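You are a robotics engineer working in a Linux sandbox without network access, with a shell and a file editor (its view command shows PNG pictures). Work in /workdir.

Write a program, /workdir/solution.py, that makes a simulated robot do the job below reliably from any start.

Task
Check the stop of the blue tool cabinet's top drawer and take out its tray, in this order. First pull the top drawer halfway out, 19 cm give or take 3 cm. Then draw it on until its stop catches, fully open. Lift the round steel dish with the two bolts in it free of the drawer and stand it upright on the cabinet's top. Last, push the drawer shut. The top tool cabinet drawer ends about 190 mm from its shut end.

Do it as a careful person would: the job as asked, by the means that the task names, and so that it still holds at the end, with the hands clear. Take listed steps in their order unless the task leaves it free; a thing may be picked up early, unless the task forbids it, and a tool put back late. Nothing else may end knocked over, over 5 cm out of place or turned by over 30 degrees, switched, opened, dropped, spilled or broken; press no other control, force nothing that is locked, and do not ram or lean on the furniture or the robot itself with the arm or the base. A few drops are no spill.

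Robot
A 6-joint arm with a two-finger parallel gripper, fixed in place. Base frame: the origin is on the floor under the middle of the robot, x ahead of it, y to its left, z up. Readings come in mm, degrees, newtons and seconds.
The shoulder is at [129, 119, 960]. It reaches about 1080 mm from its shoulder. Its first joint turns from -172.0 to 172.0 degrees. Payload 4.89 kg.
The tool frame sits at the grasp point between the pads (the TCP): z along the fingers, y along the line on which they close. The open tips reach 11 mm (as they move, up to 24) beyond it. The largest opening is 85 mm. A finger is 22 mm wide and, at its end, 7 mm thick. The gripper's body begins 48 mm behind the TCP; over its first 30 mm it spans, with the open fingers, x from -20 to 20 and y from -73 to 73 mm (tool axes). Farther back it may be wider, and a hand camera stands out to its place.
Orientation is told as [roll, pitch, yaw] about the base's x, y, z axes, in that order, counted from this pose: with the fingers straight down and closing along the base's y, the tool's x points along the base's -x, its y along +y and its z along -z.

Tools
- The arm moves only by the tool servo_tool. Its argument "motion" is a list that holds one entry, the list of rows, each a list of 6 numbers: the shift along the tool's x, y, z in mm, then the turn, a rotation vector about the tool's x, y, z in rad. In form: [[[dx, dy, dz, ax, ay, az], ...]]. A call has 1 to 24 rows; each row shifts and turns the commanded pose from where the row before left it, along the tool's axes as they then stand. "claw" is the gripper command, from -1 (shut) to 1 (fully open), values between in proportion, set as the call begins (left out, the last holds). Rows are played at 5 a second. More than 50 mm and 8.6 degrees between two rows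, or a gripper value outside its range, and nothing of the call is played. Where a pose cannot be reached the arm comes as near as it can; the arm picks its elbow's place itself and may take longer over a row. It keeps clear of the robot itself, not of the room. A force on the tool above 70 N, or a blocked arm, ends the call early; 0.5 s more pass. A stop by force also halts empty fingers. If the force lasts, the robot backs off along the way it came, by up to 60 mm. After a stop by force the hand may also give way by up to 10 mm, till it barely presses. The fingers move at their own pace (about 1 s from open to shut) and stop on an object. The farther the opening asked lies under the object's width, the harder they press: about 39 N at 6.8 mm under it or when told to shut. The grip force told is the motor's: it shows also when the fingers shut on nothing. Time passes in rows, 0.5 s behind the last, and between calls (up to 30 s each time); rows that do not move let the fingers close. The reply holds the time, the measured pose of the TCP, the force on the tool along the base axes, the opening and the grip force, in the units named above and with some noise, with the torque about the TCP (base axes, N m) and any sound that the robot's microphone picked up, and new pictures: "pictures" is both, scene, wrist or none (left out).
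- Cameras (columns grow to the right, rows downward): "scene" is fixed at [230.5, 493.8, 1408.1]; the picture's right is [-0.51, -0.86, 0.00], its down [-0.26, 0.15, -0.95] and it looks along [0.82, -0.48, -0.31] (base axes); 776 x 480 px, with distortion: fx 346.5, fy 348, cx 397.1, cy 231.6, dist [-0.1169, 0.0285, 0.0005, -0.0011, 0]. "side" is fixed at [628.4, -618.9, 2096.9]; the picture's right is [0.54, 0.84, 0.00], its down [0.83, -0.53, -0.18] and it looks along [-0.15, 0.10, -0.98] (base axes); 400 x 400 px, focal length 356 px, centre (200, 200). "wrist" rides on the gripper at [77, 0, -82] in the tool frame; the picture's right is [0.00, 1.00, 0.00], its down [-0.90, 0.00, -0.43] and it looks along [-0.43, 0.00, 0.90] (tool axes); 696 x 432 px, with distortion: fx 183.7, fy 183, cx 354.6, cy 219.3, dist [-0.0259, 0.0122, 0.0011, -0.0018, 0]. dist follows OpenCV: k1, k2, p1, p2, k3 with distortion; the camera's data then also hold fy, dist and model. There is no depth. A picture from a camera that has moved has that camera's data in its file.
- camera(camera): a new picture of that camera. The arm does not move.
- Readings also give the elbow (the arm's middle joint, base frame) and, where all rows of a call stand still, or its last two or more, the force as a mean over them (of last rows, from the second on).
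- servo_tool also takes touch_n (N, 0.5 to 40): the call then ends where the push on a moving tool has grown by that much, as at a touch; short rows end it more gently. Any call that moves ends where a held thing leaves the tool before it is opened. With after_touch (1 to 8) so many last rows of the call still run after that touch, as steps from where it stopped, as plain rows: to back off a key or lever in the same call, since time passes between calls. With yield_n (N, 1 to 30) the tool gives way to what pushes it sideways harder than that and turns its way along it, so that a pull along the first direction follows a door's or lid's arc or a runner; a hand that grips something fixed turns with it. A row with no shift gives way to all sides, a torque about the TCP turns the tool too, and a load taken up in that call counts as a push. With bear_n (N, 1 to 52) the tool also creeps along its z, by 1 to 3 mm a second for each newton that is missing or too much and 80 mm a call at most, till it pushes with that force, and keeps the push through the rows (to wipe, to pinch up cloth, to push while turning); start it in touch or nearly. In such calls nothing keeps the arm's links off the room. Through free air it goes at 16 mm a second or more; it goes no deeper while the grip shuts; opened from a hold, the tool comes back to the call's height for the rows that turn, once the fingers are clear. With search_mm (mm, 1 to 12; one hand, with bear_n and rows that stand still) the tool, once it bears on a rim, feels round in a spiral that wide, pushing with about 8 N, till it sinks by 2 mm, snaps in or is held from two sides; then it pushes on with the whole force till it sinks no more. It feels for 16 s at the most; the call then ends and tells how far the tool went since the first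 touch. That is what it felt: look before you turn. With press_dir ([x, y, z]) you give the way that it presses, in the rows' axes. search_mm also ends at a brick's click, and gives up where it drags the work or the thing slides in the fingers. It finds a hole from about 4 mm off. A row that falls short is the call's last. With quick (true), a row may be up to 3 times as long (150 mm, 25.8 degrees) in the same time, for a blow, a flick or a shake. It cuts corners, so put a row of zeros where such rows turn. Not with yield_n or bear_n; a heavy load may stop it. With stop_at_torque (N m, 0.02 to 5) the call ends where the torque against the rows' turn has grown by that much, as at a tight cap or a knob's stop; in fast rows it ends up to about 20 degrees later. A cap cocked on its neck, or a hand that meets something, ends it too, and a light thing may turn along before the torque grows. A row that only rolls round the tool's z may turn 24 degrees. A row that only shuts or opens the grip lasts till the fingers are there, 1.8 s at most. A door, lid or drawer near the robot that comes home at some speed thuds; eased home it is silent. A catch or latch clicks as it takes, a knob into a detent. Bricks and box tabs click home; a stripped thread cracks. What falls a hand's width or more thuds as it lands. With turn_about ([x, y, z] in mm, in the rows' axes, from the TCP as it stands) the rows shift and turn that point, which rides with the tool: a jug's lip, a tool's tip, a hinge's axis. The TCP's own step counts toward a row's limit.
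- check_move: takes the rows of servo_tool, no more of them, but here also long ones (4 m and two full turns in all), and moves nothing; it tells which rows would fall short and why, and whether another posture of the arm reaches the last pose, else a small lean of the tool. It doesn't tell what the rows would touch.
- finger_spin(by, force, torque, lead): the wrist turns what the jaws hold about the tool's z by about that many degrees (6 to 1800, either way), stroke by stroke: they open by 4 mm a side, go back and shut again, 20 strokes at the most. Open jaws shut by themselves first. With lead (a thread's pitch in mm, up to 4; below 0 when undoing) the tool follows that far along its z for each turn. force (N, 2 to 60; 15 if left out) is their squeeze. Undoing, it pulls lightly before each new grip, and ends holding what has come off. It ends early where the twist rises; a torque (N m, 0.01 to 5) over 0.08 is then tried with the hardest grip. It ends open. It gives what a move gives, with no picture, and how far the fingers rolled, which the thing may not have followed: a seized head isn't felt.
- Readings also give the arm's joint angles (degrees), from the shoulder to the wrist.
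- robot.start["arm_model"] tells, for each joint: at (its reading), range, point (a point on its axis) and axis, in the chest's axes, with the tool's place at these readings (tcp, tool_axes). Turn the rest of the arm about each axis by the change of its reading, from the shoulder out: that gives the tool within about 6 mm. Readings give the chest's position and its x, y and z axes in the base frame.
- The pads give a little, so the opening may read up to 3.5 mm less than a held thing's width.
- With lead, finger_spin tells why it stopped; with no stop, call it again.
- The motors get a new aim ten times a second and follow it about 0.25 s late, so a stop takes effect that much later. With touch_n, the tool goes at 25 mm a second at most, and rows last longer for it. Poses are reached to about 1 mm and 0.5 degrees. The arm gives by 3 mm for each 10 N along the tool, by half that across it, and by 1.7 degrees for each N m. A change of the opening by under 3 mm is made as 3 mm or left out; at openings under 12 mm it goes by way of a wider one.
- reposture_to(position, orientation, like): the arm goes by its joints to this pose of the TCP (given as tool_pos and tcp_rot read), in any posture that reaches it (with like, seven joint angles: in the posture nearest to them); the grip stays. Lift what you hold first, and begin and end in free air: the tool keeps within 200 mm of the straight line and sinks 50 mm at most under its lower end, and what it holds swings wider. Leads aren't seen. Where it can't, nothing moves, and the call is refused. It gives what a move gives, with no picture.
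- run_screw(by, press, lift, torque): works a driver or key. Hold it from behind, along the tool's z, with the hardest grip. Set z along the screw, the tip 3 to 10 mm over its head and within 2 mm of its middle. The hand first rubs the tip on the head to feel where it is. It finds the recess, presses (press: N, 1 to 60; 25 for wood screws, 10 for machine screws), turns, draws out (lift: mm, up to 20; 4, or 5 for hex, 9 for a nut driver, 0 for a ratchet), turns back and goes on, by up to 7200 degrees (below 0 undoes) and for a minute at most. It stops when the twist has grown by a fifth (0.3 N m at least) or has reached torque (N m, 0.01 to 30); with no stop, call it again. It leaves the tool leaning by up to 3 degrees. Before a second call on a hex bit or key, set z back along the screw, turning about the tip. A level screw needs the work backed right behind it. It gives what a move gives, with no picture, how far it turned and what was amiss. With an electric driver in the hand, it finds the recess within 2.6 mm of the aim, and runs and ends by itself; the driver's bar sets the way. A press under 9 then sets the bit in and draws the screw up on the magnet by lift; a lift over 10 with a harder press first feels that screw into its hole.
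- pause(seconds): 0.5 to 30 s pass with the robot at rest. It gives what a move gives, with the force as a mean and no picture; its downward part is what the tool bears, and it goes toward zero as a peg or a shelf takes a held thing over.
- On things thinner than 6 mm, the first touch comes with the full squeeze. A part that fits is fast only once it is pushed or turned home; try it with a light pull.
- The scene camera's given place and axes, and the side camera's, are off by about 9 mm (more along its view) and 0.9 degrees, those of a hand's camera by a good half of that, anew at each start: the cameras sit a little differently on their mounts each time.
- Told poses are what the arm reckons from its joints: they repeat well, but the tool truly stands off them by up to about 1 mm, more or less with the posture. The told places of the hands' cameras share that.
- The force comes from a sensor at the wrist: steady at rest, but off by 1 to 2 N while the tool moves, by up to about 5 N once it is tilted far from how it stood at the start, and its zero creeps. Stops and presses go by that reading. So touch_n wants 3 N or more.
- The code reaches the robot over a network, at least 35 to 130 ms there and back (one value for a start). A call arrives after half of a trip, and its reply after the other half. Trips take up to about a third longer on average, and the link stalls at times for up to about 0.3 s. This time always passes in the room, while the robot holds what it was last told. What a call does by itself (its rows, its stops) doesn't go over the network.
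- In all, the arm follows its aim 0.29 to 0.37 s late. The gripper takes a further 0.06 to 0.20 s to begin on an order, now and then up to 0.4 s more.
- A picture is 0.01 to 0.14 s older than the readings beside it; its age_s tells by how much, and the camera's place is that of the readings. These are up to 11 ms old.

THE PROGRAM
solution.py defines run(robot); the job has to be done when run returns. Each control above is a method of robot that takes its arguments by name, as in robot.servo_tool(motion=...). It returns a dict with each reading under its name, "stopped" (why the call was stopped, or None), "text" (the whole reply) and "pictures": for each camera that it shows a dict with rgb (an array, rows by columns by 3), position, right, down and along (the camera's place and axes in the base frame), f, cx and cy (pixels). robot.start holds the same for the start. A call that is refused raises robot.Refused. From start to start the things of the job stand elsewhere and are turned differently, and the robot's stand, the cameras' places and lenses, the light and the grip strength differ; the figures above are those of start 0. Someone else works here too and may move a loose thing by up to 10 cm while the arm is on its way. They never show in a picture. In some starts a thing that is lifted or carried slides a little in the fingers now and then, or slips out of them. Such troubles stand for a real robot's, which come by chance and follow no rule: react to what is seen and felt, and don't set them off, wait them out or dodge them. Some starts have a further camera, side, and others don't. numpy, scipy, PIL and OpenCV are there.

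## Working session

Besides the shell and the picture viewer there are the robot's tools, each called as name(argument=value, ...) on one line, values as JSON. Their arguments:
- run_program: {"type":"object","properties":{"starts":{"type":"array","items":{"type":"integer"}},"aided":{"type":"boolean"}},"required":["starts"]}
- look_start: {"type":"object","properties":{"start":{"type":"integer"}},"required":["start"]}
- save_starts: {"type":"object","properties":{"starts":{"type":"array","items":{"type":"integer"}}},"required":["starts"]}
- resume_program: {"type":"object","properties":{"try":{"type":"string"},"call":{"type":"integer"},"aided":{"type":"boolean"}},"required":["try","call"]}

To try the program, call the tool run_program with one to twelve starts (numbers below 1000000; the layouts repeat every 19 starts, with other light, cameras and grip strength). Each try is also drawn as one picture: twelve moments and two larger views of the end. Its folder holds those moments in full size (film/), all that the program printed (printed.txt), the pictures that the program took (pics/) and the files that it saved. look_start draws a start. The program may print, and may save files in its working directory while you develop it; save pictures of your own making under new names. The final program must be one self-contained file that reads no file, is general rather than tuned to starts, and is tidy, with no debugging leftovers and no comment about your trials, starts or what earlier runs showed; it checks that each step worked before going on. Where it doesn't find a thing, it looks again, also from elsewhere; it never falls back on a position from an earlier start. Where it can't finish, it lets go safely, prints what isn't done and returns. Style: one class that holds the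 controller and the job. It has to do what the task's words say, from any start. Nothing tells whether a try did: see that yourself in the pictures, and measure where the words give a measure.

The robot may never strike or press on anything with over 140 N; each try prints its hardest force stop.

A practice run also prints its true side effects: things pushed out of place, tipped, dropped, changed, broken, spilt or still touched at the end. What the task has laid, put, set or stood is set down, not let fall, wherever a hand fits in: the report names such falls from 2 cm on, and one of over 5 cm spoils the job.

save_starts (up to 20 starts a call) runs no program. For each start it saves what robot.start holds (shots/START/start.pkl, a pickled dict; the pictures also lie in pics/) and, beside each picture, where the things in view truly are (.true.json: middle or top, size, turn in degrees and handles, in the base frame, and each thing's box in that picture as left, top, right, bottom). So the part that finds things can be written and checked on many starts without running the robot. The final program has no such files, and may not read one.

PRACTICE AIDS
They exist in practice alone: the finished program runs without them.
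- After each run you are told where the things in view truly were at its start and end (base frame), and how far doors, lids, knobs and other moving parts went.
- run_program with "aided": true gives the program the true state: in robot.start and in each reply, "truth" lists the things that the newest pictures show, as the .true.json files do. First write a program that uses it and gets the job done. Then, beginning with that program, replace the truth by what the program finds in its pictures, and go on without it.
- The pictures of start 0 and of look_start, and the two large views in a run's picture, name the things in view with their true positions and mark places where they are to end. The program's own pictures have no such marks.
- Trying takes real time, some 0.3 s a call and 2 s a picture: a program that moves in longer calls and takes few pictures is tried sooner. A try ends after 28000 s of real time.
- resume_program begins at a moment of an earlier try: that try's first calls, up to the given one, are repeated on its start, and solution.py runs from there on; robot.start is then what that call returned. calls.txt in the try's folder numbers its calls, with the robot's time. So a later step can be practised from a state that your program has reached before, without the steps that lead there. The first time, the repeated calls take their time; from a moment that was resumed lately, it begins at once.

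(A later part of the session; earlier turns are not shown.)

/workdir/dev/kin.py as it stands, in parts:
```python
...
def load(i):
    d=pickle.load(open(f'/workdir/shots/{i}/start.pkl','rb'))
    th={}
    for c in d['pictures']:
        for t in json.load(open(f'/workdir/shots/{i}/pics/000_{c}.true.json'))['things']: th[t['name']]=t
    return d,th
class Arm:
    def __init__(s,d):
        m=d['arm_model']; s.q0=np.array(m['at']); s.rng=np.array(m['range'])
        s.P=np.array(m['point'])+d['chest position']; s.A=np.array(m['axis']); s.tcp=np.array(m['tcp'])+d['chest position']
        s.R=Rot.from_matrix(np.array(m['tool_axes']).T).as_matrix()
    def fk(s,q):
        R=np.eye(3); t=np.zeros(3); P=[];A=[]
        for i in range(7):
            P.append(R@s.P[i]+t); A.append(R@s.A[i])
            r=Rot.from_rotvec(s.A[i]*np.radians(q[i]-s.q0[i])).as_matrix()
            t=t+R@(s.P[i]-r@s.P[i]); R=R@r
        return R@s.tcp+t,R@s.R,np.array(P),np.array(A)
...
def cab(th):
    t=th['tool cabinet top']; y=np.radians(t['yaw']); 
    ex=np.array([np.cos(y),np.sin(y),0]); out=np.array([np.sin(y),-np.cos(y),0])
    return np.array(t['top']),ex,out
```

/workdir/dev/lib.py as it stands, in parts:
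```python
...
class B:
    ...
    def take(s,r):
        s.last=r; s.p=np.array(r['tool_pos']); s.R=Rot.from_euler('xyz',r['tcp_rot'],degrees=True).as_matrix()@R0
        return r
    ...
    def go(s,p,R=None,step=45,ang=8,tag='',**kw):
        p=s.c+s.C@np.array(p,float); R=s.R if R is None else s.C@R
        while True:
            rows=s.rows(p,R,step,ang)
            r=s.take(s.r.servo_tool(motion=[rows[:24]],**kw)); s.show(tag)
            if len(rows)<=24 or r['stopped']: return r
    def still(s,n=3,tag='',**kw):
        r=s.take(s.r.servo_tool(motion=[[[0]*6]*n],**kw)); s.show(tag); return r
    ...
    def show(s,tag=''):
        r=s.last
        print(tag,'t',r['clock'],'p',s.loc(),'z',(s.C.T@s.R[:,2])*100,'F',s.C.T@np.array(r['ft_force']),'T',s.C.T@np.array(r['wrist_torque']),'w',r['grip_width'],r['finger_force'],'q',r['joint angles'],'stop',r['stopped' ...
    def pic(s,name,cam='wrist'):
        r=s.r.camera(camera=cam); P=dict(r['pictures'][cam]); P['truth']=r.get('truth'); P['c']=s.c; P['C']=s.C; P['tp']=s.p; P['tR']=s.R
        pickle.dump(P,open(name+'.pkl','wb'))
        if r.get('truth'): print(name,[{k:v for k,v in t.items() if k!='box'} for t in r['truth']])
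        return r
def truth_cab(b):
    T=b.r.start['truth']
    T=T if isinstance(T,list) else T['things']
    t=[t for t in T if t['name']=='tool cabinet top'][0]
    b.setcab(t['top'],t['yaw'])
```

View /workdir/pics/z.png

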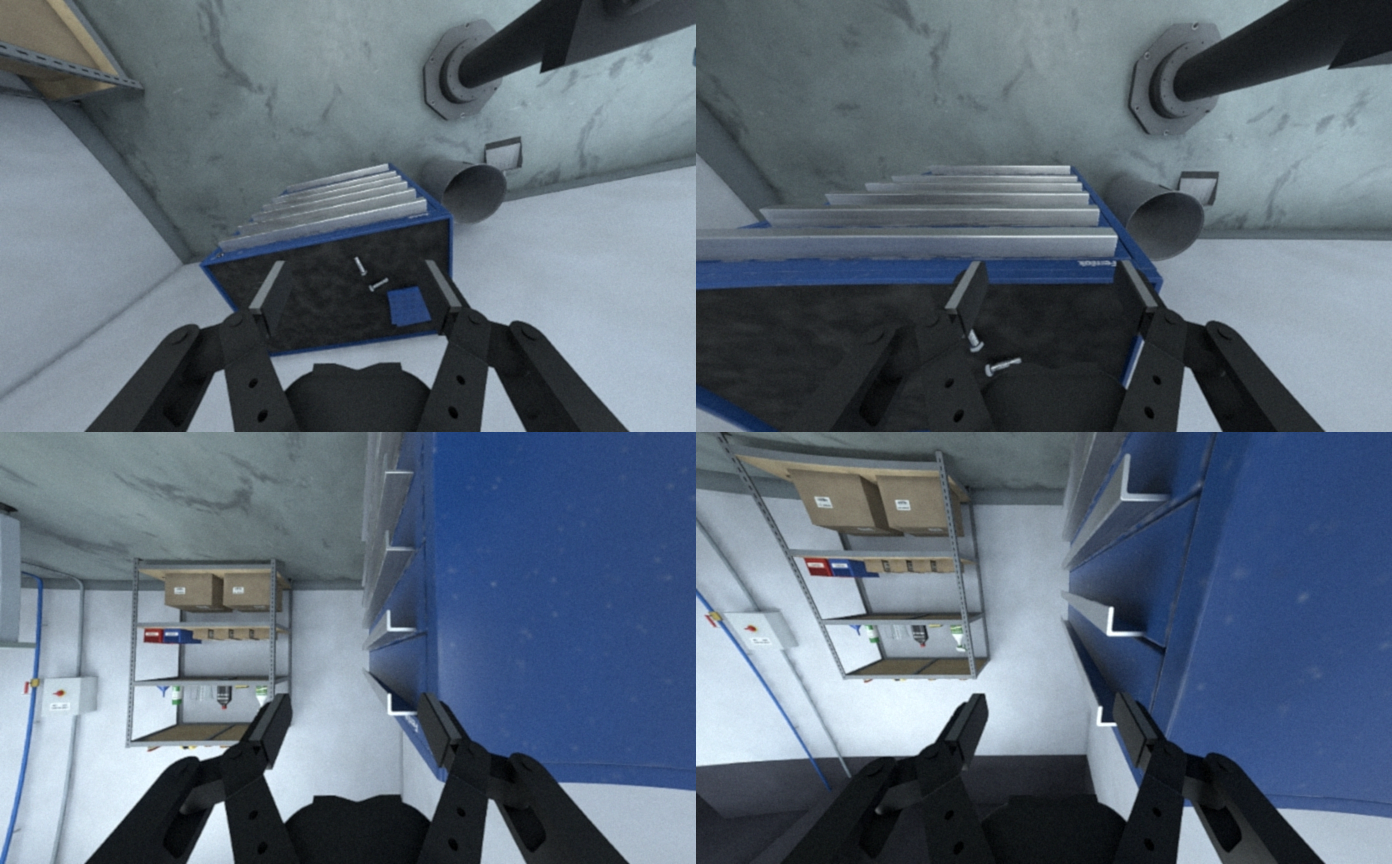

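```bash
cd /workdir/dev; cat > viz.py <<'EOF'
import pickle, numpy as np, cv2
np.set_printoptions(precision=1,suppress=True,linewidth=200)
def K(P): return np.array([[P['f'],0,P['cx']],[0,P.get('fy',P['f']),P['cy']],[0,0,1]])
def Rc(P): return np.column_stack([P['right'],P['down'],P['along']])
def ray(P,uv):
    n=cv2.undistortPointsIter(np.array(uv,float).reshape(-1,1,2),K(P),np.array(P.get('dist',np.zeros(5)),float),None,None,(3,40,1e-9)).reshape(-1,2)
    return np.c_[n,np.ones(len(n))]@Rc(P).T
def cray(P,uv):
    return P['C'].T@(P['position']-P['c']), ray(P,uv)@P['C']
def tri(obs):
    A=np.zeros((3,3));b=np.zeros(3);L=[]
    for P,uv in obs:
        o,d=cray(P,uv); d=d[0]/np.linalg.norm(d[0]); M=np.eye(3)-np.outer(d,d); A+=M;b+=M@o;L.append((M,o))
    x=np.linalg.solve(A,b); return x,np.array([np.linalg.norm(M@(x-o)) for M,o in L])
def onplane(P,uv,ax,val):
    o,d=cray(P,uv); return o+d*((val-o[ax])/d[:,ax])[:,None]
def proj(P,X):
    X=np.array(X,float).reshape(-1,3)@P['C'].T+P['c']
    c=(X-P['position'])@Rc(P)
    return cv2.projectPoints(c,np.zeros(3),np.zeros(3),K(P),np.array(P.get('dist',np.zeros(5)),float))[0].reshape(-1,2)
def rect(P,ax,val,ur,vr,res=0.25,grid=10):
    """view rectified onto a plane of the cabinet frame"""
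    a,b=[i for i in range(3) if i!=ax]
    U,V=np.meshgrid(np.arange(ur[0],ur[1],res),np.arange(vr[1],vr[0],-res))
    X=np.zeros(U.shape+(3,)); X[...,ax]=val; X[...,a]=U; X[...,b]=V
    uv=proj(P,X).reshape(U.shape+(2,)).astype(np.float32)
    im=cv2.remap(P['rgb'],uv[...,0],uv[...,1],cv2.INTER_CUBIC)
    if grid:
        ov=im.copy()
        for u in range(int(np.ceil(ur[0]/grid))*grid,ur[1],grid):
            x=int((u-ur[0])/res); cv2.line(ov,(x,0),(x,im.shape[0]),(255,255,0),1)
            if u%(2*grid)==0: cv2.putText(im,str(u),(x-14,12),0,0.38,(255,0,0),1); cv2.putText(ov,str(u),(x-14,12),0,0.38,(255,0,0),1)
        for v in range(int(np.ceil(vr[0]/grid))*grid,vr[1],grid):
            y=int((vr[1]-v)/res); cv2.line(ov,(0,y),(im.shape[1],y),(255,255,0),1)
            if v%(2*grid)==0: cv2.putText(im,str(v),(0,y+4),0,0.38,(255,0,0),1); cv2.putText(ov,str(v),(0,y+4),0,0.38,(255,0,0),1)
        im=cv2.addWeighted(im,0.75,ov,0.25,0)
    return im
def ld(run,n):
    import glob
    return pickle.load(open(glob.glob(f'/workdir/runs/{run}*/{n}.pkl')[0],'rb'))
def save(im,n='z'): cv2.imwrite(f'/workdir/pics/{n}.png',np.ascontiguousarray(im[:,:,::-1]))
EOF
python3 -c "
from viz import *
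o,n,s1,s2,s3=[ld('002',k) for k in ('over','near','side1','side2','side3')]
print(tri([(s1,(388.5,281)),(s2,(403,293)),(n,(421,235))]))
print(tri([(s1,(388.5,199)),(s2,(414,202))]))
print(tri([(o,(451,217)),(n,(466,280))]))
x=-270
save(np.hstack([rect(p,0,x,(-290,-190),(780,980)) for p in (s1,s2,s3)]))
"
```

```text
(array([-287.8, -261.5,  931.2]), array([1.8, 1.3, 1. ]))
(array([-288.1, -261.5,  839.8]), array([0.9, 0.9]))
(array([-330.1, -221.7,  972.6]), array([3.6, 3.6]))
```

View /workdir/pics/z.png

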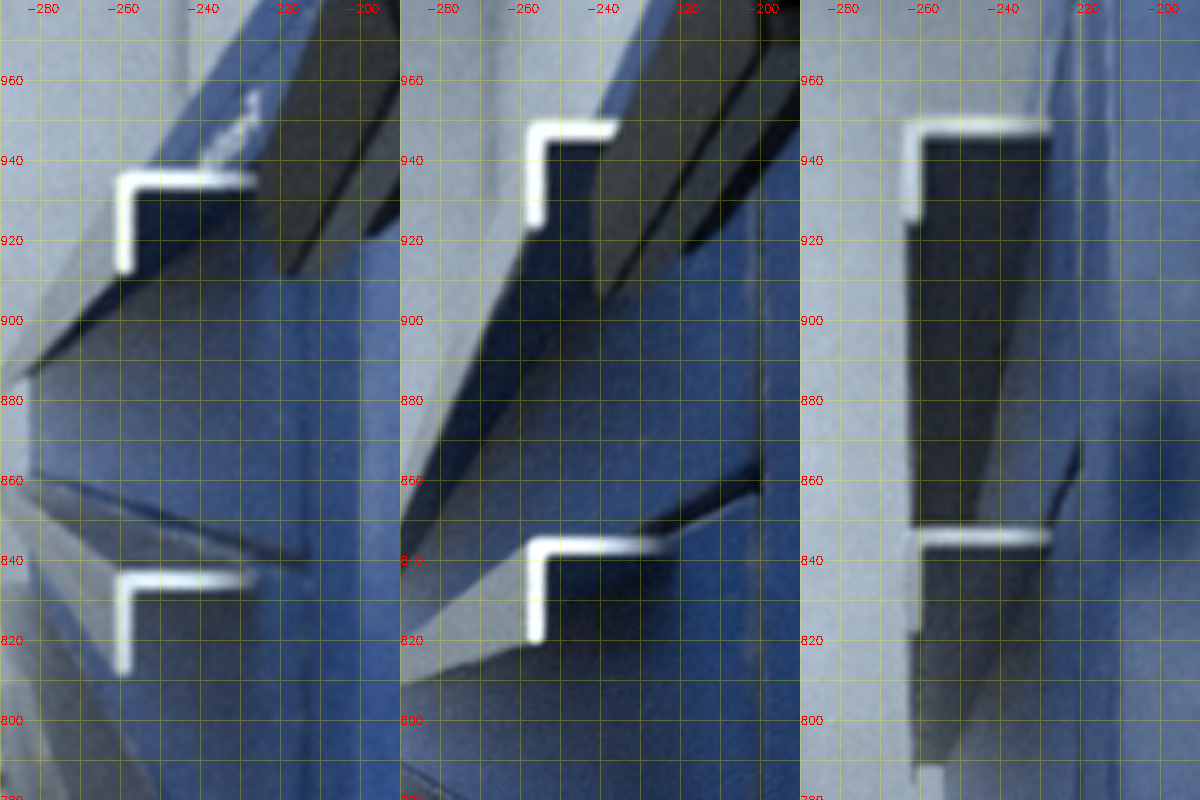

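```bash
cd /workdir/dev; python3 -c "
from viz import *
o,n,s1,s2,s3=[ld('002',k) for k in ('over','near','side1','side2','side3')]
x=-288
save(np.hstack([rect(p,0,x,(-290,-190),(780,980)) for p in (s1,s2,s3)]))
"
```

```text
(no output)
```

View /workdir/pics/z.png

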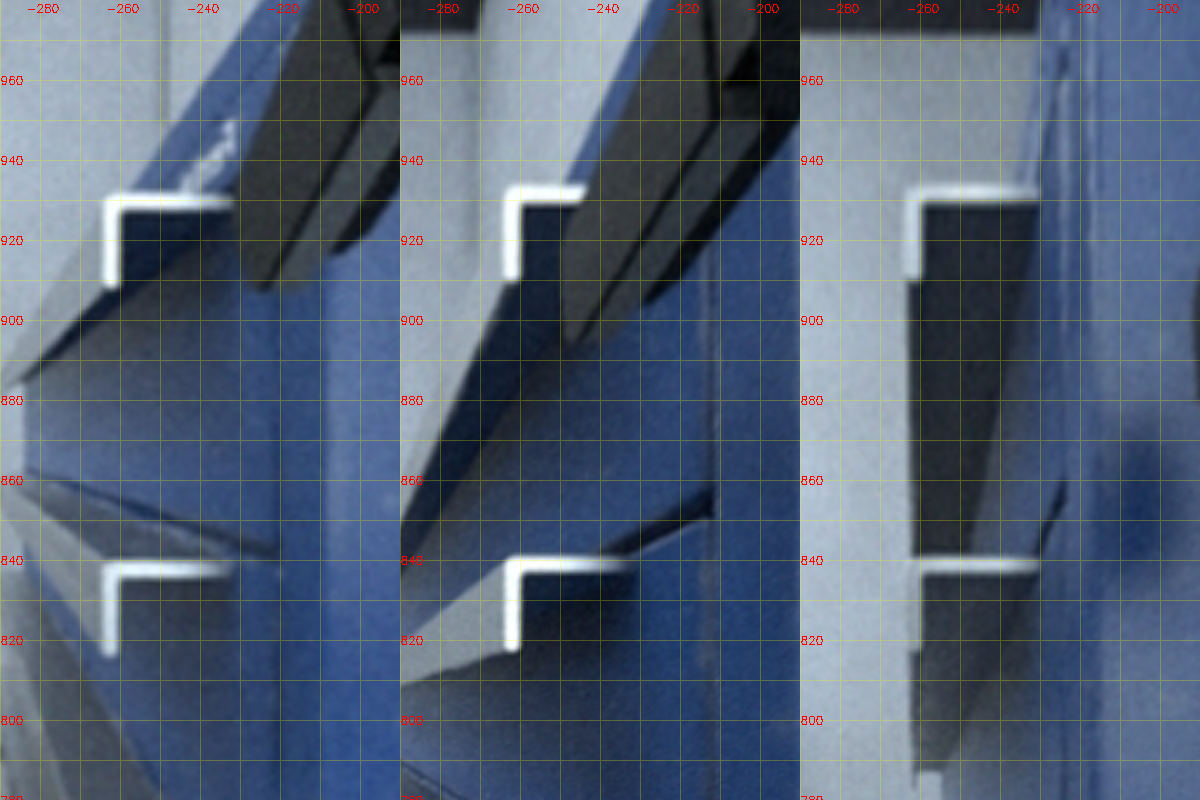

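```bash
cd /workdir/dev; cat > k2.py <<'EOF'
from kin import *
np.set_printoptions(precision=0,suppress=True,linewidth=200)
def axes(z,y):
    z=np.array(z,float); z/=np.linalg.norm(z); y=np.array(y,float); y-=z*(y@z); y/=np.linalg.norm(y)
    return np.column_stack([np.cross(y,z),y,z])
def aik(p,R,flip=1):
    z=R[:,2]; w=p-242*z-[60,0,960]; rho=np.hypot(*w[:2])
    if rho<135: return None
    q1=np.arctan2(w[1],w[0])-np.arcsin(134/rho); n=np.array([-np.sin(q1),np.cos(q1),0]); r=np.array([np.cos(q1),np.sin(q1),0])
    a=np.cross(z,n); a*=flip/np.linalg.norm(a); u=w-100*a; x,h=u@r,u[2]
    c=(x*x+h*h-425**2-392**2)/(2*425*392)
    if abs(c)>1: return None
    q4=np.arccos(c); q2=np.arctan2(x,h)-np.arctan2(392*np.sin(q4),425+392*c)
    q5=np.arctan2(a[2],a@r)+q2+q4
    q6=flip*np.arccos(z@n)
    y=R[:,1]; y0=np.cross(a,z); 
    q7=np.arctan2(np.cross(y0,y)@z,y0@y)
    return np.degrees([q1,q2,0,q4,q5,q6,q7])
if __name__=='__main__':
  d,th=load(0); a=Arm(d); print(aik(a.tcp,a.R),a.q0)
  p,R,_,_=a.fk([35,58,0,126,267,125,4]); print(aik(p,R))
  for i in (0,1,4,5,6,7,13,15,17,18):
    d,th=load(i); a=Arm(d); c,ex,out=cab(th); C=np.column_stack([ex,-out,[0,0,1]]); c0=c*[1,1,0]
    for flip in (1,-1):
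      res=[]
      for xg in range(-240,241,60):
        for psi in range(-45,46,15):
          for roll in (1,-1):
            if psi*roll>15: continue
            s=np.radians(psi); R=C@axes([np.sin(s),np.cos(s),0],[0,0,roll]); qs=[]
            for t in (0,100,190,240):
                qs.append(aik(c0+C@[xg,-262-t,921],R,flip))
            if any(q is None for q in qs): continue
            qs=np.array(qs); m=np.minimum(qs-a.rng[:,0],a.rng[:,1]-qs); m[:,2]=999
            m=min(m.min(),(90-abs(abs(qs[:,5])-90)).min()-10,qs[:,3].min()-20)
            res.append((m,xg,psi,roll,qs[0],qs[-1]))
      res.sort(key=lambda r:-r[0])
      for r in res[:2]: print(i,flip,round(r[0]),*r[1:])
EOF
python3 k2.py
```

```text
[-30.  -1.   0.  87.  86.  90. -30.] [-30.  -1.   0.  87.  86.  90. -30.]
[ 35.  58.   0. 126. 267. 125.   4.]
0 1 13 -240 30 -1 [-21.  65.   0.  80. 235. 144. -90.] [ -8.  55.   0. 113. 258. 157. -90.]
0 1 9 -180 30 -1 [-27.  62.   0.  87. 239. 138. -90.] [-15.  54.   0. 120. 264. 150. -90.]
0 -1 33 -240 15 1 [ -26.   39.    0.   94.   43. -124.  -90.] [ -13.   22.    0.  126.   58. -137.  -90.]
0 -1 33 -240 15 -1 [ -26.   39.    0.   94.   43. -124.   90.] [ -13.   22.    0.  126.   58. -137.   90.]
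1 1 27 -180 -45 1 [ 53.  59.   0.  55.  24.  37. -90.] [ 33.  54.   0.  65.  29.  57. -90.]
1 1 27 -240 -45 1 [ 53.  51.   0.  71.  32.  37. -90.] [ 32.  46.   0.  80.  36.  58. -90.]
1 -1 27 -180 -45 1 [ 53.  76.   0.  52. 218. -37.  90.] [ 33.  72.   0.  62. 224. -57.  90.]
1 -1 27 -240 -45 1 [ 53.  69.   0.  68. 227. -37.  90.] [ 32.  66.   0.  77. 233. -58.  90.]
4 1 25 -240 -45 1 [-41.  64.   0.  45.  19.  41. -90.] [-59.  60.   0.  53.  23.  59. -90.]
4 1 20 60 45 -1 [-40.  75.   0.  55. 220.  50. -90.] [-60.  72.   0.  62. 224.  30. -90.]
4 -1 22 -240 -45 1 [-41.  81.   0.  42. 212. -41.  90.] [-59.  77.   0.  50. 217. -59.  90.]
4 -1 20 60 45 -1 [-40.  57.   0.  59.  26. -50.  90.] [-60.  54.   0.  65.  29. -30.  90.]
5 1 8 -180 45 -1 [-32.  63.   0.  85. 238. 148. -90.] [-24.  54.   0. 122. 265. 156. -90.]
5 1 6 -240 45 -1 [-27.  65.   0.  79. 234. 153. -90.] [-16.  55.   0. 115. 259. 164. -90.]
5 -1 30 240 45 -1 [ -75.   39.    0.   95.   44. -105.   90.] [-96.  18.   0. 134.  61. -84.  90.]
5 -1 29 240 30 -1 [-82.  37.   0.  99.  45. -83.  90.] [-107.   17.    0.  135.   62.  -58.   90.]
6 1 23 -180 15 1 [-62.  70.   0.  68. 227. 133.  90.] [-48.  58.   0. 101. 249. 147.  90.]
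6 1 23 -180 15 -1 [-62.  70.   0.  68. 227. 133. -90.] [-48.  58.   0. 101. 249. 147. -90.]
6 -1 50 -240 -15 1 [-67.  46.   0.  80.  36. -98. -90.] [ -54.   29.    0.  114.   53. -111.  -90.]
6 -1 50 -240 -15 -1 [-67.  46.   0.  80.  36. -98.  90.] [ -54.   29.    0.  114.   53. -111.   90.]
7 1 31 -240 -45 1 [  4.  60.   0.  52.  22.  41. -90.] [-15.  57.   0.  58.  26.  60. -90.]
7 1 20 120 45 -1 [  4.  80.   0.  42. 212.  49. -90.] [-15.  77.   0.  50. 217.  30. -90.]
7 -1 28 -240 -45 1 [  4.  78.   0.  48. 216. -41.  90.] [-15.  75.   0.  55. 220. -60.  90.]
7 -1 20 120 45 -1 [  4.  63.   0.  46.  19. -49.  90.] [-15.  60.   0.  53.  23. -30.  90.]
13 1 36 -240 -45 1 [-33.  67.   0.  74. 231. 102.  90.] [-12.  63.   0.  83. 237. 123.  90.]
13 1 29 -180 -30 1 [-30.  65.   0.  79. 234. 120.  90.] [ -9.  63.   0.  85. 238. 141.  90.]
13 -1 50 -120 -45 1 [-40.  36.   0.  99.  46. -95. -90.] [ -15.   31.    0.  109.   50. -120.  -90.]
13 -1 49 -180 -45 1 [-36.  42.   0.  89.  41. -99. -90.] [ -14.   37.    0.   98.   45. -121.  -90.]
15 1 31 120 45 -1 [ 61.  76.   0.  52. 218.  61. -90.] [ 41.  68.   0.  71. 229.  41. -90.]
15 1 30 60 45 -1 [ 62.  70.   0.  67. 227.  62. -90.] [ 40.  63.   0.  85. 238.  40. -90.]
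15 -1 31 120 45 -1 [ 61.  59.   0.  55.  24. -61.  90.] [ 41.  49.   0.  74.  34. -41.  90.]
15 -1 30 60 45 -1 [ 62.  51.   0.  70.  31. -62.  90.] [ 40.  43.   0.  87.  40. -40.  90.]
17 1 27 60 45 -1 [ 56.  78.   0.  47. 215.  56. -90.] [ 37.  72.   0.  63. 224.  37. -90.]
17 1 26 0 45 -1 [ 57.  71.   0.  64. 225.  57. -90.] [ 36.  66.   0.  77. 233.  36. -90.]
17 -1 27 60 45 -1 [ 56.  61.   0.  50.  22. -56.  90.] [ 37.  54.   0.  66.  29. -37.  90.]
17 -1 26 0 45 -1 [ 57.  53.   0.  67.  30. -57.  90.] [ 36.  46.   0.  80.  36. -36.  90.]
18 1 27 120 45 -1 [ 13.  72.   0.  62. 224.  58. -90.] [ -8.  66.   0.  77. 233.  37. -90.]
18 1 26 60 45 -1 [ 14.  66.   0.  76. 232.  59. -90.] [ -9.  61.   0.  89. 241.  36. -90.]
18 -1 28 180 45 -1 [ 12.  62.   0.  48.  21. -57.  90.] [ -7.  54.   0.  65.  29. -38.  90.]
18 -1 27 120 45 -1 [ 13.  54.   0.  65.  29. -58.  90.] [ -8.  47.   0.  79.  36. -37.  90.]
```

```bash
cd /workdir/dev; sed -i "s/if r.get('truth'): print(name,\[{k:v for k,v in t.items() if k!='box'} for t in r\['truth'\]\])/if r.get('truth'): print(name,[(t['name'],t.get('now'),s.C.T@(np.array(t['centre'])-s.c),t.get('size'),t.get('foot_top_z')) for t in r['truth'] if 'centre' in t])/" lib.py
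cat > e2.py <<'EOF'
def run(robot):
    b=B(robot); truth_cab(b)
    G=axes([-1,1,0],[0,0,1]); g=np.array([-200,-262,921.])
    b.go([-200,-420,1100],axes([0,0,-1],[-1,-1,0]),tag='a')
    b.go(g-90*G[:,2]+[0,-40,0],G,tag='pre',claw=0.3); b.pic('pre')
    b.go(g+[0,-50,0],G,tag='pre2'); b.pic('pre2')
    b.go(g+[0,-3,0],G,step=10,tag='in',touch_n=8); b.pic('in')
    b.still(6,claw=-1,tag='grip'); print(b.last['text']); b.pic('grip')
    for t in (5,10,15,20,30,50,100,150,190):
        b.go(g+[0,-3-t,0],G,step=8,tag=f'pull{t}'); print([l for l in b.last['text'].split('\n')[7:] if not l.startswith(('elbow','chest','joint'))])
    b.pic('half')
    b.still(5,claw=0.3,tag='rel')
    b.go(g+[0,-250,0],G,tag='back'); 
    b.go(g+[0,-250,150],G,tag='up'); 
    b.go([-150,-400,1150],axes([0,0,-1],[0,-1,0]),tag='look',claw=1); b.pic('look')
    b.go([-50,-430,1020],axes([0,0,-1],[0,-1,0]),tag='look',claw=1); b.pic('look2')
EOF
cat lib.py e2.py > ../solution.py
```

```text
(no output)
```

run_program(starts=[7], aided=true)

```text
start 7: the program ran to its end; ended at 40 s after 26 calls; force stops 0; side effects: dish was dragged, not carried; picture: runs/003_start7/film.png
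truly, at the start (base frame, mm): top tool cabinet drawer middle [850.0, 519.0, 872.0], slid to 0.0 (shut 0.0, open 375.0); tool cabinet top top [850.0, 618.0, 960.0], turned 0.0 degrees
truly, at the end (base frame, mm): top tool cabinet drawer middle [850.0, 329.0, 872.0], slid to 190.1 (shut 0.0, open 375.0); tool cabinet top top [850.0, 618.0, 960.0], turned 0.0 degrees; spanner middle [640.0, 455.0, 857.0], turned -90.0 degrees; bolt middle [760.0, 490.0, 969.0], turned -79.0 degrees
truly, parts that move: top tool cabinet drawer slides from 0 (shut) to 375 (open) mm: 0 at the start, 0 to 190.1 on the way, 190.1 at the end; second tool cabinet drawer slides from 0 (shut) to 375 (open) mm: 0 at the start, 0 to 0 on the way, 0 at the end; third tool cabinet drawer slides from 0 (shut) to 375 (open) mm: 0 at the start, 0 to 0 on the way, 0 at the end; fourth tool cabinet drawer slides from 0 (shut) to 375 (open) mm: 0 at the start, 0 to 0 on the way, 0 at the end
.9 -356.1  916.2] z [-71.   70.5  -0.7] F [ 7.4  2.7 -7.8] T [-0.2  0.1  0.6] w 24.0 21.9 q [-3.2, 64.2, 0.0, 44.5, 19.4, 48.4, -89.9] stop stopped in row 6: the held thing left the tool; the commanded pose is now the measured one {}
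['stopped in row 6: the held thing left the tool; the commanded pose is now the measured one']
pull150 t 27.8 p [-200.  -413.6  916.2] z [-70.5  71.   -0.5] F [  6.8   5.  -17.3] T [-0.2 -0.5  0.5] w 23.6 22.1 q [-7.7, 63.2, 0.0, 46.6, 20.3, 52.5, -90.0] stop None {}
[]
pull190 t 30.2 p [-199.9 -455.5  916.1] z [-70.6  70.8  -0.9] F [10.1  2.4 -3.4] T [-0.4 -0.3  0.6] w 24.0 22.0 q [-10.8, 63.1, 0.0, 46.8, 20.5, 55.7, -89.9] stop stopped in row 6: the held thing left the tool; the commanded pose is now the measured one {}
['stopped in row 6: the held thing left the tool; the commanded pose is now the measured one']
half [('top tool cabinet drawer', 190.0, array([   0., -289.,  872.]), None, None), ('bolt', None, array([ -90., -128.,  969.]), [58.0, 20.0, 17.0], [960.0, 977.0]), ('bolt', None, array([-130.,  -48.,  969.]), [58.0, 20.0, 17.0], [960.0, 977.0]), ('second tool cabinet drawer', 0.0, array([  0., -99., 779.]), None, None)]
rel t 33.1 p [-199.9 -455.5  916.1] z [-70.5  71.   -0.7] F [6.  0.5 0.7] T [-0.1  0.1  0.6] w 55.6 0.1 q [-10.8, 63.2, 0.0, 46.7, 20.5, 55.6, -89.9] stop None {}
back t 35.1 p [-201.4 -511.   922.5] z [-70.8  70.6  -0.2] F [6.  1.6 1.4] T [-0.2  0.   0.7] w 55.6 0.0 q [-14.9, 63.5, 0.0, 45.5, 19.0, 60.1, -90.0] stop None {}
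up t 36.6 p [-199.8 -512.3 1070.7] z [-70.8  70.6  -0.5] F [6.1 1.  1. ] T [-0.1  0.   0.7] w 55.6 0.0 q [-15.0, 58.0, 0.0, 34.0, 2.3, 60.1, -89.8] stop None {}
look t 39.0 p [-193.2 -496.1 1082.4] z [-85.1  50.3 -15.1] F [5.3 0.7 2.6] T [-0.2 -0.1  0.4] w 85.2 0.1 q [-9.6, 70.8, 0.0, 1.8, -8.2, 69.2, -101.5] stop None {}
look [('top tool cabinet drawer', 190.1, array([   0., -289.,  872.]), None, None), ('spanner', None, array([-210., -163.,  857.]), [235.0, 44.0, 12.0], [850.0, 865.0]), ('bolt', None, array([ -90., -128.,  969.]), [58.0, 20.0, 17.0], [960.0, 977.0])]
look t 40.1 p [-193.3 -496.  1082.2] z [-85.1  50.3 -15. ] F [5.4 0.9 2.6] T [-0.3 -0.1  0.4] w 85.2 0.1 q [-9.6, 70.8, 0.0, 1.8, -8.2, 69.2, -101.5] stop None {}
look2 [('top tool cabinet drawer', 190.1, array([   0., -289.,  872.]), None, None), ('spanner', None, array([-210., -163.,  857.]), [235.0, 44.0, 12.0], [850.0, 865.0]), ('bolt', None, array([ -90., -128.,  969.]), [58.0, 20.0, 17.0], [960.0, 977.0])]
```

```bash
cd /workdir; cut -c1-330 runs/003_start7/printed.txt | grep -v "^\[\]" | head -40; python3 -c "
import pickle, cv2, numpy as np
L=[pickle.load(open(f'runs/003_start7/{n}.pkl','rb'))['rgb'] for n in ('pre2','in','grip','look')]
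cv2.imwrite('pics/z.png',np.vstack([np.hstack(L[:2]),np.hstack(L[2:])])[:,:,::-1])"
```

```text
a t 4.1 p [-199.8 -419.3 1101. ] z [  -0.5    0.  -100. ] F [-0.7  0.  -0.2] T [-0.  -0.1  0. ] w 85.2 0.0 q [6.2, 16.1, 0.0, 77.5, 93.4, 90.0, -128.7] stop None {}
pre t 7.5 p [-150.  -376.6  956.9] z [-81.   52.  -27.3] F [4.2 0.3 2.1] T [-0.2  0.   0.3] w 55.2 0.2 q [-1.3, 77.8, 0.0, 2.2, 8.4, 59.9, -93.1] stop None {}
pre [('top tool cabinet drawer', 0.0, array([  0., -99., 872.]), None, None), ('bolt', None, array([ -90., -128.,  969.]), [58.0, 20.0, 17.0], [960.0, 977.0]), ('bolt', None, array([-130.,  -48.,  969.]), [58.0, 20.0, 17.0], [960.0, 977.0]), ('second tool cabinet drawer', 0.0, array([  0., -99., 779.]), None, None), ('third tool
pre2 t 9.2 p [-200.2 -312.4  920.9] z [-70.5  71.    0.5] F [6.1 0.4 1.1] T [-0.2  0.   0.6] w 55.2 0.1 q [0.0, 65.5, 0.0, 41.7, 16.8, 44.8, -90.3] stop None {}
pre2 [('top tool cabinet drawer', 0.0, array([  0., -99., 872.]), None, None), ('bolt', None, array([ -90., -128.,  969.]), [58.0, 20.0, 17.0], [960.0, 977.0]), ('bolt', None, array([-130.,  -48.,  969.]), [58.0, 20.0, 17.0], [960.0, 977.0]), ('second tool cabinet drawer', 0.0, array([  0., -99., 779.]), None, None), ('third too
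in t 11.9 p [-200.6 -264.5  921.1] z [-70.6  70.8   0.3] F [ 6.  -0.1  0.9] T [-0.1  0.   0.6] w 55.2 0.0 q [3.6, 67.4, 0.0, 37.8, 15.0, 41.3, -90.2] stop None {}
in [('top tool cabinet drawer', 0.0, array([  0., -99., 872.]), None, None), ('bolt', None, array([ -90., -128.,  969.]), [58.0, 20.0, 17.0], [960.0, 977.0]), ('bolt', None, array([-130.,  -48.,  969.]), [58.0, 20.0, 17.0], [960.0, 977.0]), ('second tool cabinet drawer', 0.0, array([  0., -99., 779.]), None, None), ('folded clea
grip t 14.8 p [-199.9 -265.2  916.3] z [-70.6  70.8  -0.3] F [  5.3  -1.8 -13.4] T [-0.2 -0.2  0.7] w 23.6 21.3 q [3.5, 67.4, 0.0, 38.2, 15.9, 41.4, -90.0] stop None {}
clock: 14.8
tool_pos: [650.1, 352.8, 916.3]
tcp_rot: [89.8, -0.2, 44.9]
ft_force: [5.3, -1.8, -13.4]
mean force: [5.4, -1.41, -9.7]
wrist_torque: [-0.21, -0.17, 0.69]
grip_width: 23.6
finger_force: 21.3
joint angles: [3.5, 67.4, 0.0, 38.2, 15.9, 41.4, -90.0]
elbow: [451.1, 30.9, 1123.0]
joints allow a turn about the tool's z of: [260.0, -80.0]
chest position: [0.5, 0.2, 959.9]
chest axes: [[1.0, 0.0, -0.0004], [0.0, 1.0, -0.0002], [0.0004, 0.0002, 1.0]]
grip [('top tool cabinet drawer', -0.0, array([  0., -99., 872.]), None, None), ('bolt', None, array([ -90., -128.,  969.]), [58.0, 20.0, 17.0], [960.0, 977.0]), ('bolt', None, array([-130.,  -48.,  969.]), [58.0, 20.0, 17.0], [960.0, 977.0]), ('second tool cabinet drawer', 0.0, array([  0., -99., 779.]), None, None), ('folded c
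pull5 t 15.9 p [-200.  -266.1  916.3] z [-70.5  71.   -0.9] F [  6.    7.6 -23.7] T [-0.1 -0.6  0.6] w 23.6 21.2 q [3.4, 66.9, 0.0, 39.0, 16.7, 41.4, -89.5] stop None {}
pull10 t 17.8 p [-199.9 -275.   916.4] z [-70.6  70.8  -0.7] F [ 8.8  3.3 -7.5] T [0.1 0.3 0.8] w 24.0 21.8 q [2.8, 66.7, 0.0, 39.5, 16.9, 42.1, -89.7] stop stopped in row 2: the held thing left the tool; the commanded pose is now the measured one {}
['stopped in row 2: the held thing left the tool; the commanded pose is now the measured one']
pull15 t 18.7 p [-199.9 -277.6  916.2] z [-70.2  71.2  -0.3] F [  7.1   7.8 -17.6] T [-0.2 -0.3  0.4] w 23.6 22.1 q [2.5, 66.5, 0.0, 40.0, 16.9, 42.1, -90.1] stop None {}
pull20 t 20.6 p [-199.8 -286.1  916.4] z [-70.8  70.6  -0.9] F [ 7.1  3.  -0.6] T [0.1 0.1 0.6] w 23.6 21.6 q [2.0, 66.4, 0.0, 40.1, 17.2, 43.1, -89.7] stop stopped in row 2: the held thing left the tool; the commanded pose is now the measured one {}
['stopped in row 2: the held thing left the tool; the commanded pose is now the measured one']
pull30 t 21.8 p [-199.9 -293.7  916.4] z [-70.6  70.8  -0.5] F [  6.6   5.4 -13.6] T [-0.2 -0.6  0.6] w 23.6 21.7 q [1.4, 66.0, 0.0, 41.0, 17.5, 43.5, -90.0] stop None {}
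pull50 t 23.2 p [-200.1 -315.2  916.4] z [-70.5  71.   -0.9] F [  8.6   5.3 -39.9] T [-0.5 -0.6  0.6] w 23.6 22.1 q [-0.2, 65.0, 0.0, 42.9, 18.5, 45.1, -89.7] stop None {}
pull100 t 25.4 p [-199.9 -356.1  916.2] z [-71.   70.5  -0.7] F [ 7.4  2.7 -7.8] T [-0.2  0.1  0.6] w 24.0 21.9 q [-3.2, 64.2, 0.0, 44.5, 19.4, 48.4, -89.9] stop stopped in row 6: the held thing left the tool; the commanded pose is now the measured one {}
['stopped in row 6: the held thing left the tool; the commanded pose is now the measured one']
pull150 t 27.8 p [-200.  -413.6  916.2] z [-70.5  71.   -0.5] F [  6.8   5.  -17.3] T [-0.2 -0.5  0.5] w 23.6 22.1 q [-7.7, 63.2, 0.0, 46.6, 20.3, 52.5, -90.0] stop None {}
pull190 t 30.2 p [-199.9 -455.5  916.1] z [-70.6  70.8  -0.9] F [10.1  2.4 -3.4] T [-0.4 -0.3  0.6] w 24.0 22.0 q [-10.8, 63.1, 0.0, 46.8, 20.5, 55.7, -89.9] stop stopped in row 6: the held thing left the tool; the commanded pose is now the measured one {}
['stopped in row 6: the held thing left the tool; the commanded pose is now the measured one']
half [('top tool cabinet drawer', 190.0, array([   0., -289.,  872.]), None, None), ('bolt', None, array([ -90., -128.,  969.]), [58.0, 20.0, 17.0], [960.0, 977.0]), ('bolt', None, array([-130.,  -48.,  969.]), [58.0, 20.0, 17.0], [960.0, 977.0]), ('second tool cabinet drawer', 0.0, array([  0., -99., 779.]), None, None)]
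rel t 33.1 p [-199.9 -455.5  916.1] z [-70.5  71.   -0.7] F [6.  0.5 0.7] T [-0.1  0.1  0.6] w 55.6 0.1 q [-10.8, 63.2, 0.0, 46.7, 20.5, 55.6, -89.9] stop None {}
back t 35.1 p [-201.4 -511.   922.5] z [-70.8  70.6  -0.2] F [6.  1.6 1.4] T [-0.2  0.   0.7] w 55.6 0.0 q [-14.9, 63.5, 0.0, 45.5, 19.0, 60.1, -90.0] stop None {}
up t 36.6 p [-199.8 -512.3 1070.7] z [-70.8  70.6  -0.5] F [6.1 1.  1. ] T [-0.1  0.   0.7] w 55.6 0.0 q [-15.0, 58.0, 0.0, 34.0, 2.3, 60.1, -89.8] stop None {}
look t 39.0 p [-193.2 -496.1 1082.4] z [-85.1  50.3 -15.1] F [5.3 0.7 2.6] T [-0.2 -0.1  0.4] w 85.2 0.1 q [-9.6, 70.8, 0.0, 1.8, -8.2, 69.2, -101.5] stop None {}
```

View /workdir/pics/z.png

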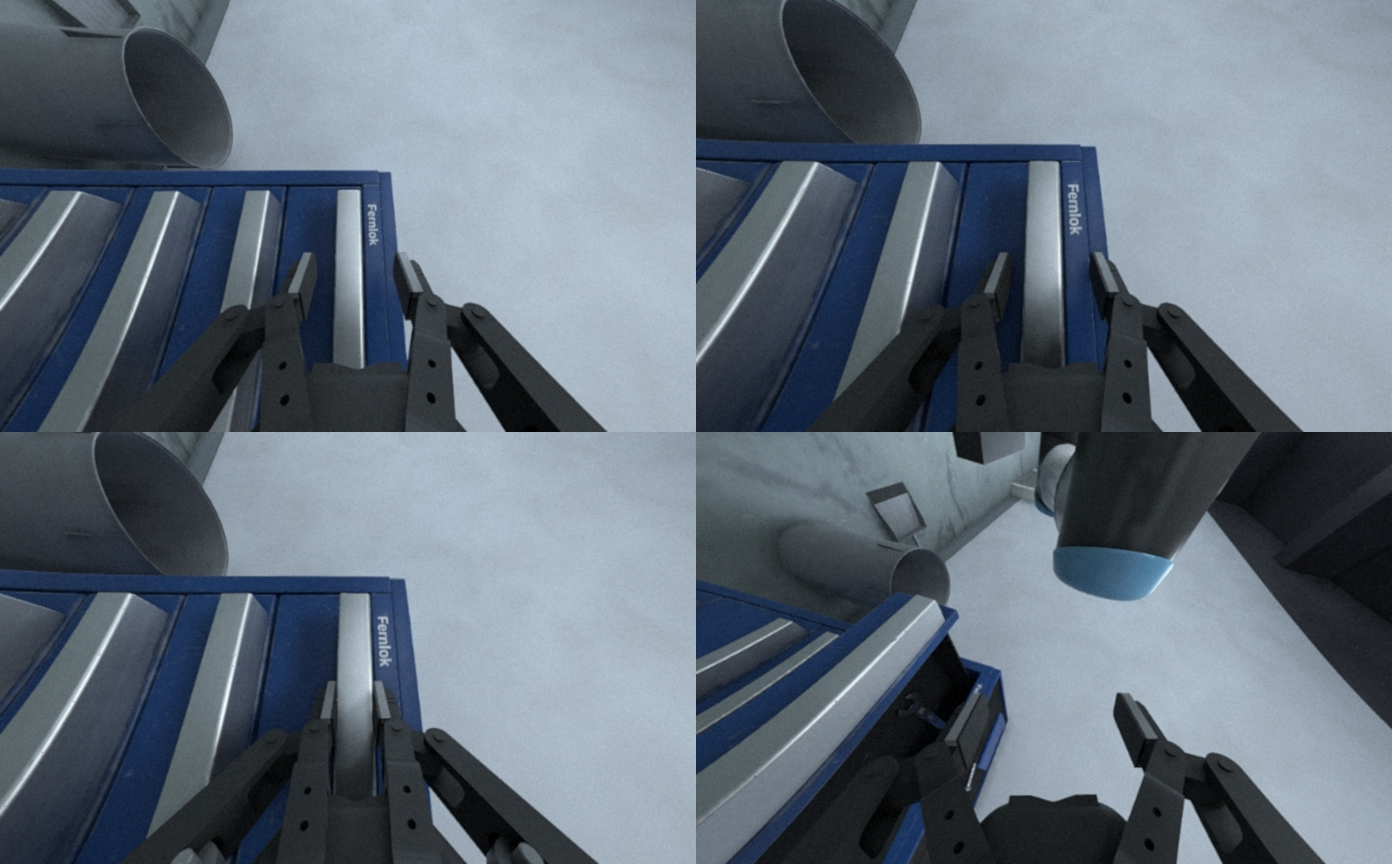

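```bash
cd /workdir/dev; cat > lib2.py <<'EOF'
UP=np.array([0,0,1.])
def fk(q):
    q1,q2,q4,q5,q6,q7=np.radians(q)
    r=np.array([np.cos(q1),np.sin(q1),0]); n=np.cross(UP,r)
    E=np.array([60,0,960.])+425*(np.sin(q2)*r+np.cos(q2)*UP)
    W1=E+392*(np.sin(q2+q4)*r+np.cos(q2+q4)*UP)+134*n
    a=np.cos(q5-q2-q4)*r+np.sin(q5-q2-q4)*UP
    z=np.cos(q6)*n+np.sin(q6)*np.cross(n,a); y0=np.cross(a,z); y=np.cos(q7)*y0+np.sin(q7)*np.cross(z,y0)
    return W1+100*a+242*z, np.column_stack([np.cross(y,z),y,z])
def ik(p,R):
    z=R[:,2]; w=p-242*z-[60,0,960]; rho=np.hypot(*w[:2])
    q1=np.arctan2(w[1],w[0])-np.arcsin(134/rho); n=np.array([-np.sin(q1),np.cos(q1),0]); r=np.array([np.cos(q1),np.sin(q1),0])
    a=np.cross(z,n); a/=np.linalg.norm(a); u=w-100*a; x,h=u@r,u[2]
    c=(x*x+h*h-425**2-392**2)/(2*425*392)
    assert abs(c)<1,'reach'
    q4=np.arccos(c); q2=np.arctan2(x,h)-np.arctan2(392*np.sin(q4),425+392*c)
    q5=np.arctan2(a[2],a@r)+q2+q4
    y=R[:,1]; y0=np.cross(a,z)
    return np.degrees([q1,q2,q4,q5,np.arccos(z@n),np.arctan2(np.cross(y0,y)@z,y0@y)])
def jgo(b,p,R,tag='',q1=None,**kw):
    q0=np.delete(b.last['joint angles'],2)
    if q1 is None: q1=ik(b.c+b.C@np.array(p,float),b.C@R)
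    for n in range(1,200):
        Ps=[(b.p,b.R)]+[fk(q0+(q1-q0)*k/n) for k in range(1,n+1)]
        rows=np.array([np.r_[Ra.T@(pb-pa),Rot.from_matrix(Ra.T@Rb).as_rotvec()] for (pa,Ra),(pb,Rb) in zip(Ps,Ps[1:])])
        if np.linalg.norm(rows[:,:3],axis=1).max()<45 and np.linalg.norm(rows[:,3:],axis=1).max()<0.14: break
    for i in range(0,n,24):
        b.take(b.r.servo_tool(motion=[rows[i:i+24].tolist()],**kw)); b.show(tag)
def shift(b,d,step=10,tag='',**kw):
    d=b.R.T@b.C@np.array(d,float); n=int(np.ceil(np.linalg.norm(d)/step))
    b.take(b.r.servo_tool(motion=[[list(d/n)+[0,0,0]]*n],**kw)); b.show(tag); extra(b)
def extra(b): print('    ',[l for l in b.last['text'].split('\n')[2:] if not l.startswith(('elbow','chest','joint','tcp_rot','ft_','wrist_t','grip_w','finger_f','truth'))])
EOF
cat > e3.py <<'EOF'
def run(robot):
    b=B(robot); truth_cab(b)
    G=axes([-1,1,0],[0,0,1]); g=np.array([-200,-264,920.])
    jgo(b,[-200,-420,1100],axes([0,0,-1],[-1,0,0]),tag='a')
    jgo(b,g+[0,-70,0],G,tag='pre',claw=0.3)
    b.go(g,G,step=10,tag='in',touch_n=8)
    b.still(8,claw=-1,tag='grip',yield_n=3); extra(b)
    shift(b,[0,-190,0],10,'pull',yield_n=5)
    b.still(4,tag='rest'); extra(b)
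    shift(b,[0,-170,0],10,'pull',yield_n=5)
    shift(b,[0,-40,0],4,'pull',touch_n=15)
    b.still(5,claw=0.3,tag='rel')
    shift(b,[0,-50,0],20,'back')
    jgo(b,[-200,-650,1100],axes([0,0,-1],[-1,0,0]),tag='a',claw=1); b.pic('l0')
    jgo(b,[-100,-420,1200],axes([0,0,-1],[0,1,0]),tag='a',claw=1); b.pic('l1')
    jgo(b,[0,-420,1050],axes([0,0,-1],[0,1,0]),tag='a',claw=1); b.pic('l2')
    jgo(b,[0,-350,1050],axes([0,0,-1],[-1,0,0]),tag='a',claw=1); b.pic('l3')
    jgo(b,[-100,-520,1020],axes([0,0,-1],[0,1,0]),tag='a',claw=1); b.pic('l4')
EOF
cat lib.py lib2.py e3.py > ../solution.py
```

```text
(no output)
```

run_program(starts=[7], aided=true)

```text
start 7: the program ran to its end; ended at 45 s after 20 calls; force stops 0; side effects: dish was dragged, not carried; picture: runs/004_start7/film.png
truly, at the start (base frame, mm): top tool cabinet drawer middle [850.0, 519.0, 872.0], slid to 0.0 (shut 0.0, open 375.0); tool cabinet top top [850.0, 618.0, 960.0], turned 0.0 degrees
truly, at the end (base frame, mm): top tool cabinet drawer middle [850.0, 144.0, 872.0], slid to 375.0 (shut 0.0, open 375.0); steel parts dish middle [850.0, 270.0, 873.0], turned 180.0 degrees; tool cabinet top top [850.0, 618.0, 960.0], turned 0.0 degrees; bolt middle [850.0, 248.0, 875.0], turned 180.0 degrees; spanner middle [640.0, 270.0, 857.0], turned -90.0 degrees; bolt middle [850.0, 292.0, 875.0], turned 180.0 degrees; spanner middle [1060.0, 234.0, 855.0], turned -90.0 degrees; bolt middle [760.0, 490.0, 969.0], turned -79.0 degrees
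truly, parts that move: top tool cabinet drawer slides from 0 (shut) to 375 (open) mm: 0 at the start, 0 to 375 on the way, 375 at the end; second tool cabinet drawer slides from 0 (shut) to 375 (open) mm: 0 at the start, 0 to 0 on the way, 0 at the end; third tool cabinet drawer slides from 0 (shut) to 375 (open) mm: 0 at the start, 0 to 0 on the way, 0 at the end; fourth tool cabinet drawer slides from 0 (shut) to 375 (open) mm: 0 at the start, 0 to 0 on the way, 0 at the end
op tool cabinet drawer', 375.0, array([   0., -474.,  872.]), None, None), ('steel parts dish', None, array([   0., -348.,  873.]), [150.0, 146.0, 42.0], [852.0, 894.0]), ('bolt', None, array([   0., -370.,  875.]), [58.0, 20.0, 17.0], [866.0, 883.0]), ('bolt', None, array([   0., -326.,  875.]), [58.0, 20.0, 17.0], [866.0, 883.0]), ('spanner', None, array([ 210., -384.,  855.]), [141.0, 23.0, 7.0], [851.0, 860.0]), ('spanner', None, array([-210., -348.,  857.]), [235.0, 44.0, 12.0], [850.0, 865.0]), ('bolt', None, array([ -90., -128.,  969.]), [58.0, 20.0, 17.0], [960.0, 977.0]), ('bolt', None, array([-130.,  -48.,  969.]), [58.0, 20.0, 17.0], [960.0, 977.0]), ('second tool cabinet drawer', 0.0, array([  0., -99., 779.]), None, None)]
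a t 41.4 p [  -0.5 -350.1 1049.9] z [   0.3   -0.2 -100. ] F [ 0.3 -0.5  0.4] T [ 0.1  0.  -0. ] w 85.2 0.1 q [9.5, 52.5, 0.0, 26.8, 79.4, 90.2, -80.6] stop None {}
l3 [('top tool cabinet drawer', 375.0, array([   0., -474.,  872.]), None, None), ('steel parts dish', None, array([   0., -348.,  873.]), [150.0, 146.0, 42.0], [852.0, 894.0]), ('bolt', None, array([   0., -370.,  875.]), [58.0, 20.0, 17.0], [866.0, 883.0]), ('bolt', None, array([   0., -326.,  875.]), [58.0, 20.0, 17.0], [866.0, 883.0]), ('bolt', None, array([ -90., -128.,  969.]), [58.0, 20.0, 17.0], [960.0, 977.0]), ('spanner', None, array([-210., -348.,  857.]), [235.0, 44.0, 12.0], [850.0, 865.0]), ('spanner', None, array([ 210., -384.,  855.]), [141.0, 23.0, 7.0], [851.0, 860.0]), ('bolt', None, array([-130.,  -48.,  969.]), [58.0, 20.0, 17.0], [960.0, 977.0]), ('second tool cabinet drawer', 0.0, array([  0., -99., 779.]), None, None), ('third tool cabinet drawer', 0.0, array([  0., -99., 685.]), None, None)]
a t 44.9 p [-100.6 -520.1 1020.3] z [  -0.2    0.3 -100. ] F [ 0.2 -0.1  0.2] T [ 0.   0.1 -0. ] w 85.2 0.2 q [-3.1, 27.9, 0.0, 73.0, 100.7, 89.8, -3.0] stop None {}
l4 [('top tool cabinet drawer', 375.0, array([   0., -474.,  872.]), None, None), ('steel parts dish', None, array([   0., -348.,  873.]), [150.0, 146.0, 42.0], [852.0, 894.0]), ('bolt', None, array([   0., -370.,  875.]), [58.0, 20.0, 17.0], [866.0, 883.0]), ('spanner', None, array([-210., -348.,  857.]), [235.0, 44.0, 12.0], [850.0, 865.0]), ('bolt', None, array([   0., -326.,  875.]), [58.0, 20.0, 17.0], [866.0, 883.0]), ('spanner', None, array([ 210., -384.,  855.]), [141.0, 23.0, 7.0], [851.0, 860.0]), ('bolt', None, array([ -90., -128.,  969.]), [58.0, 20.0, 17.0], [960.0, 977.0])]
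```

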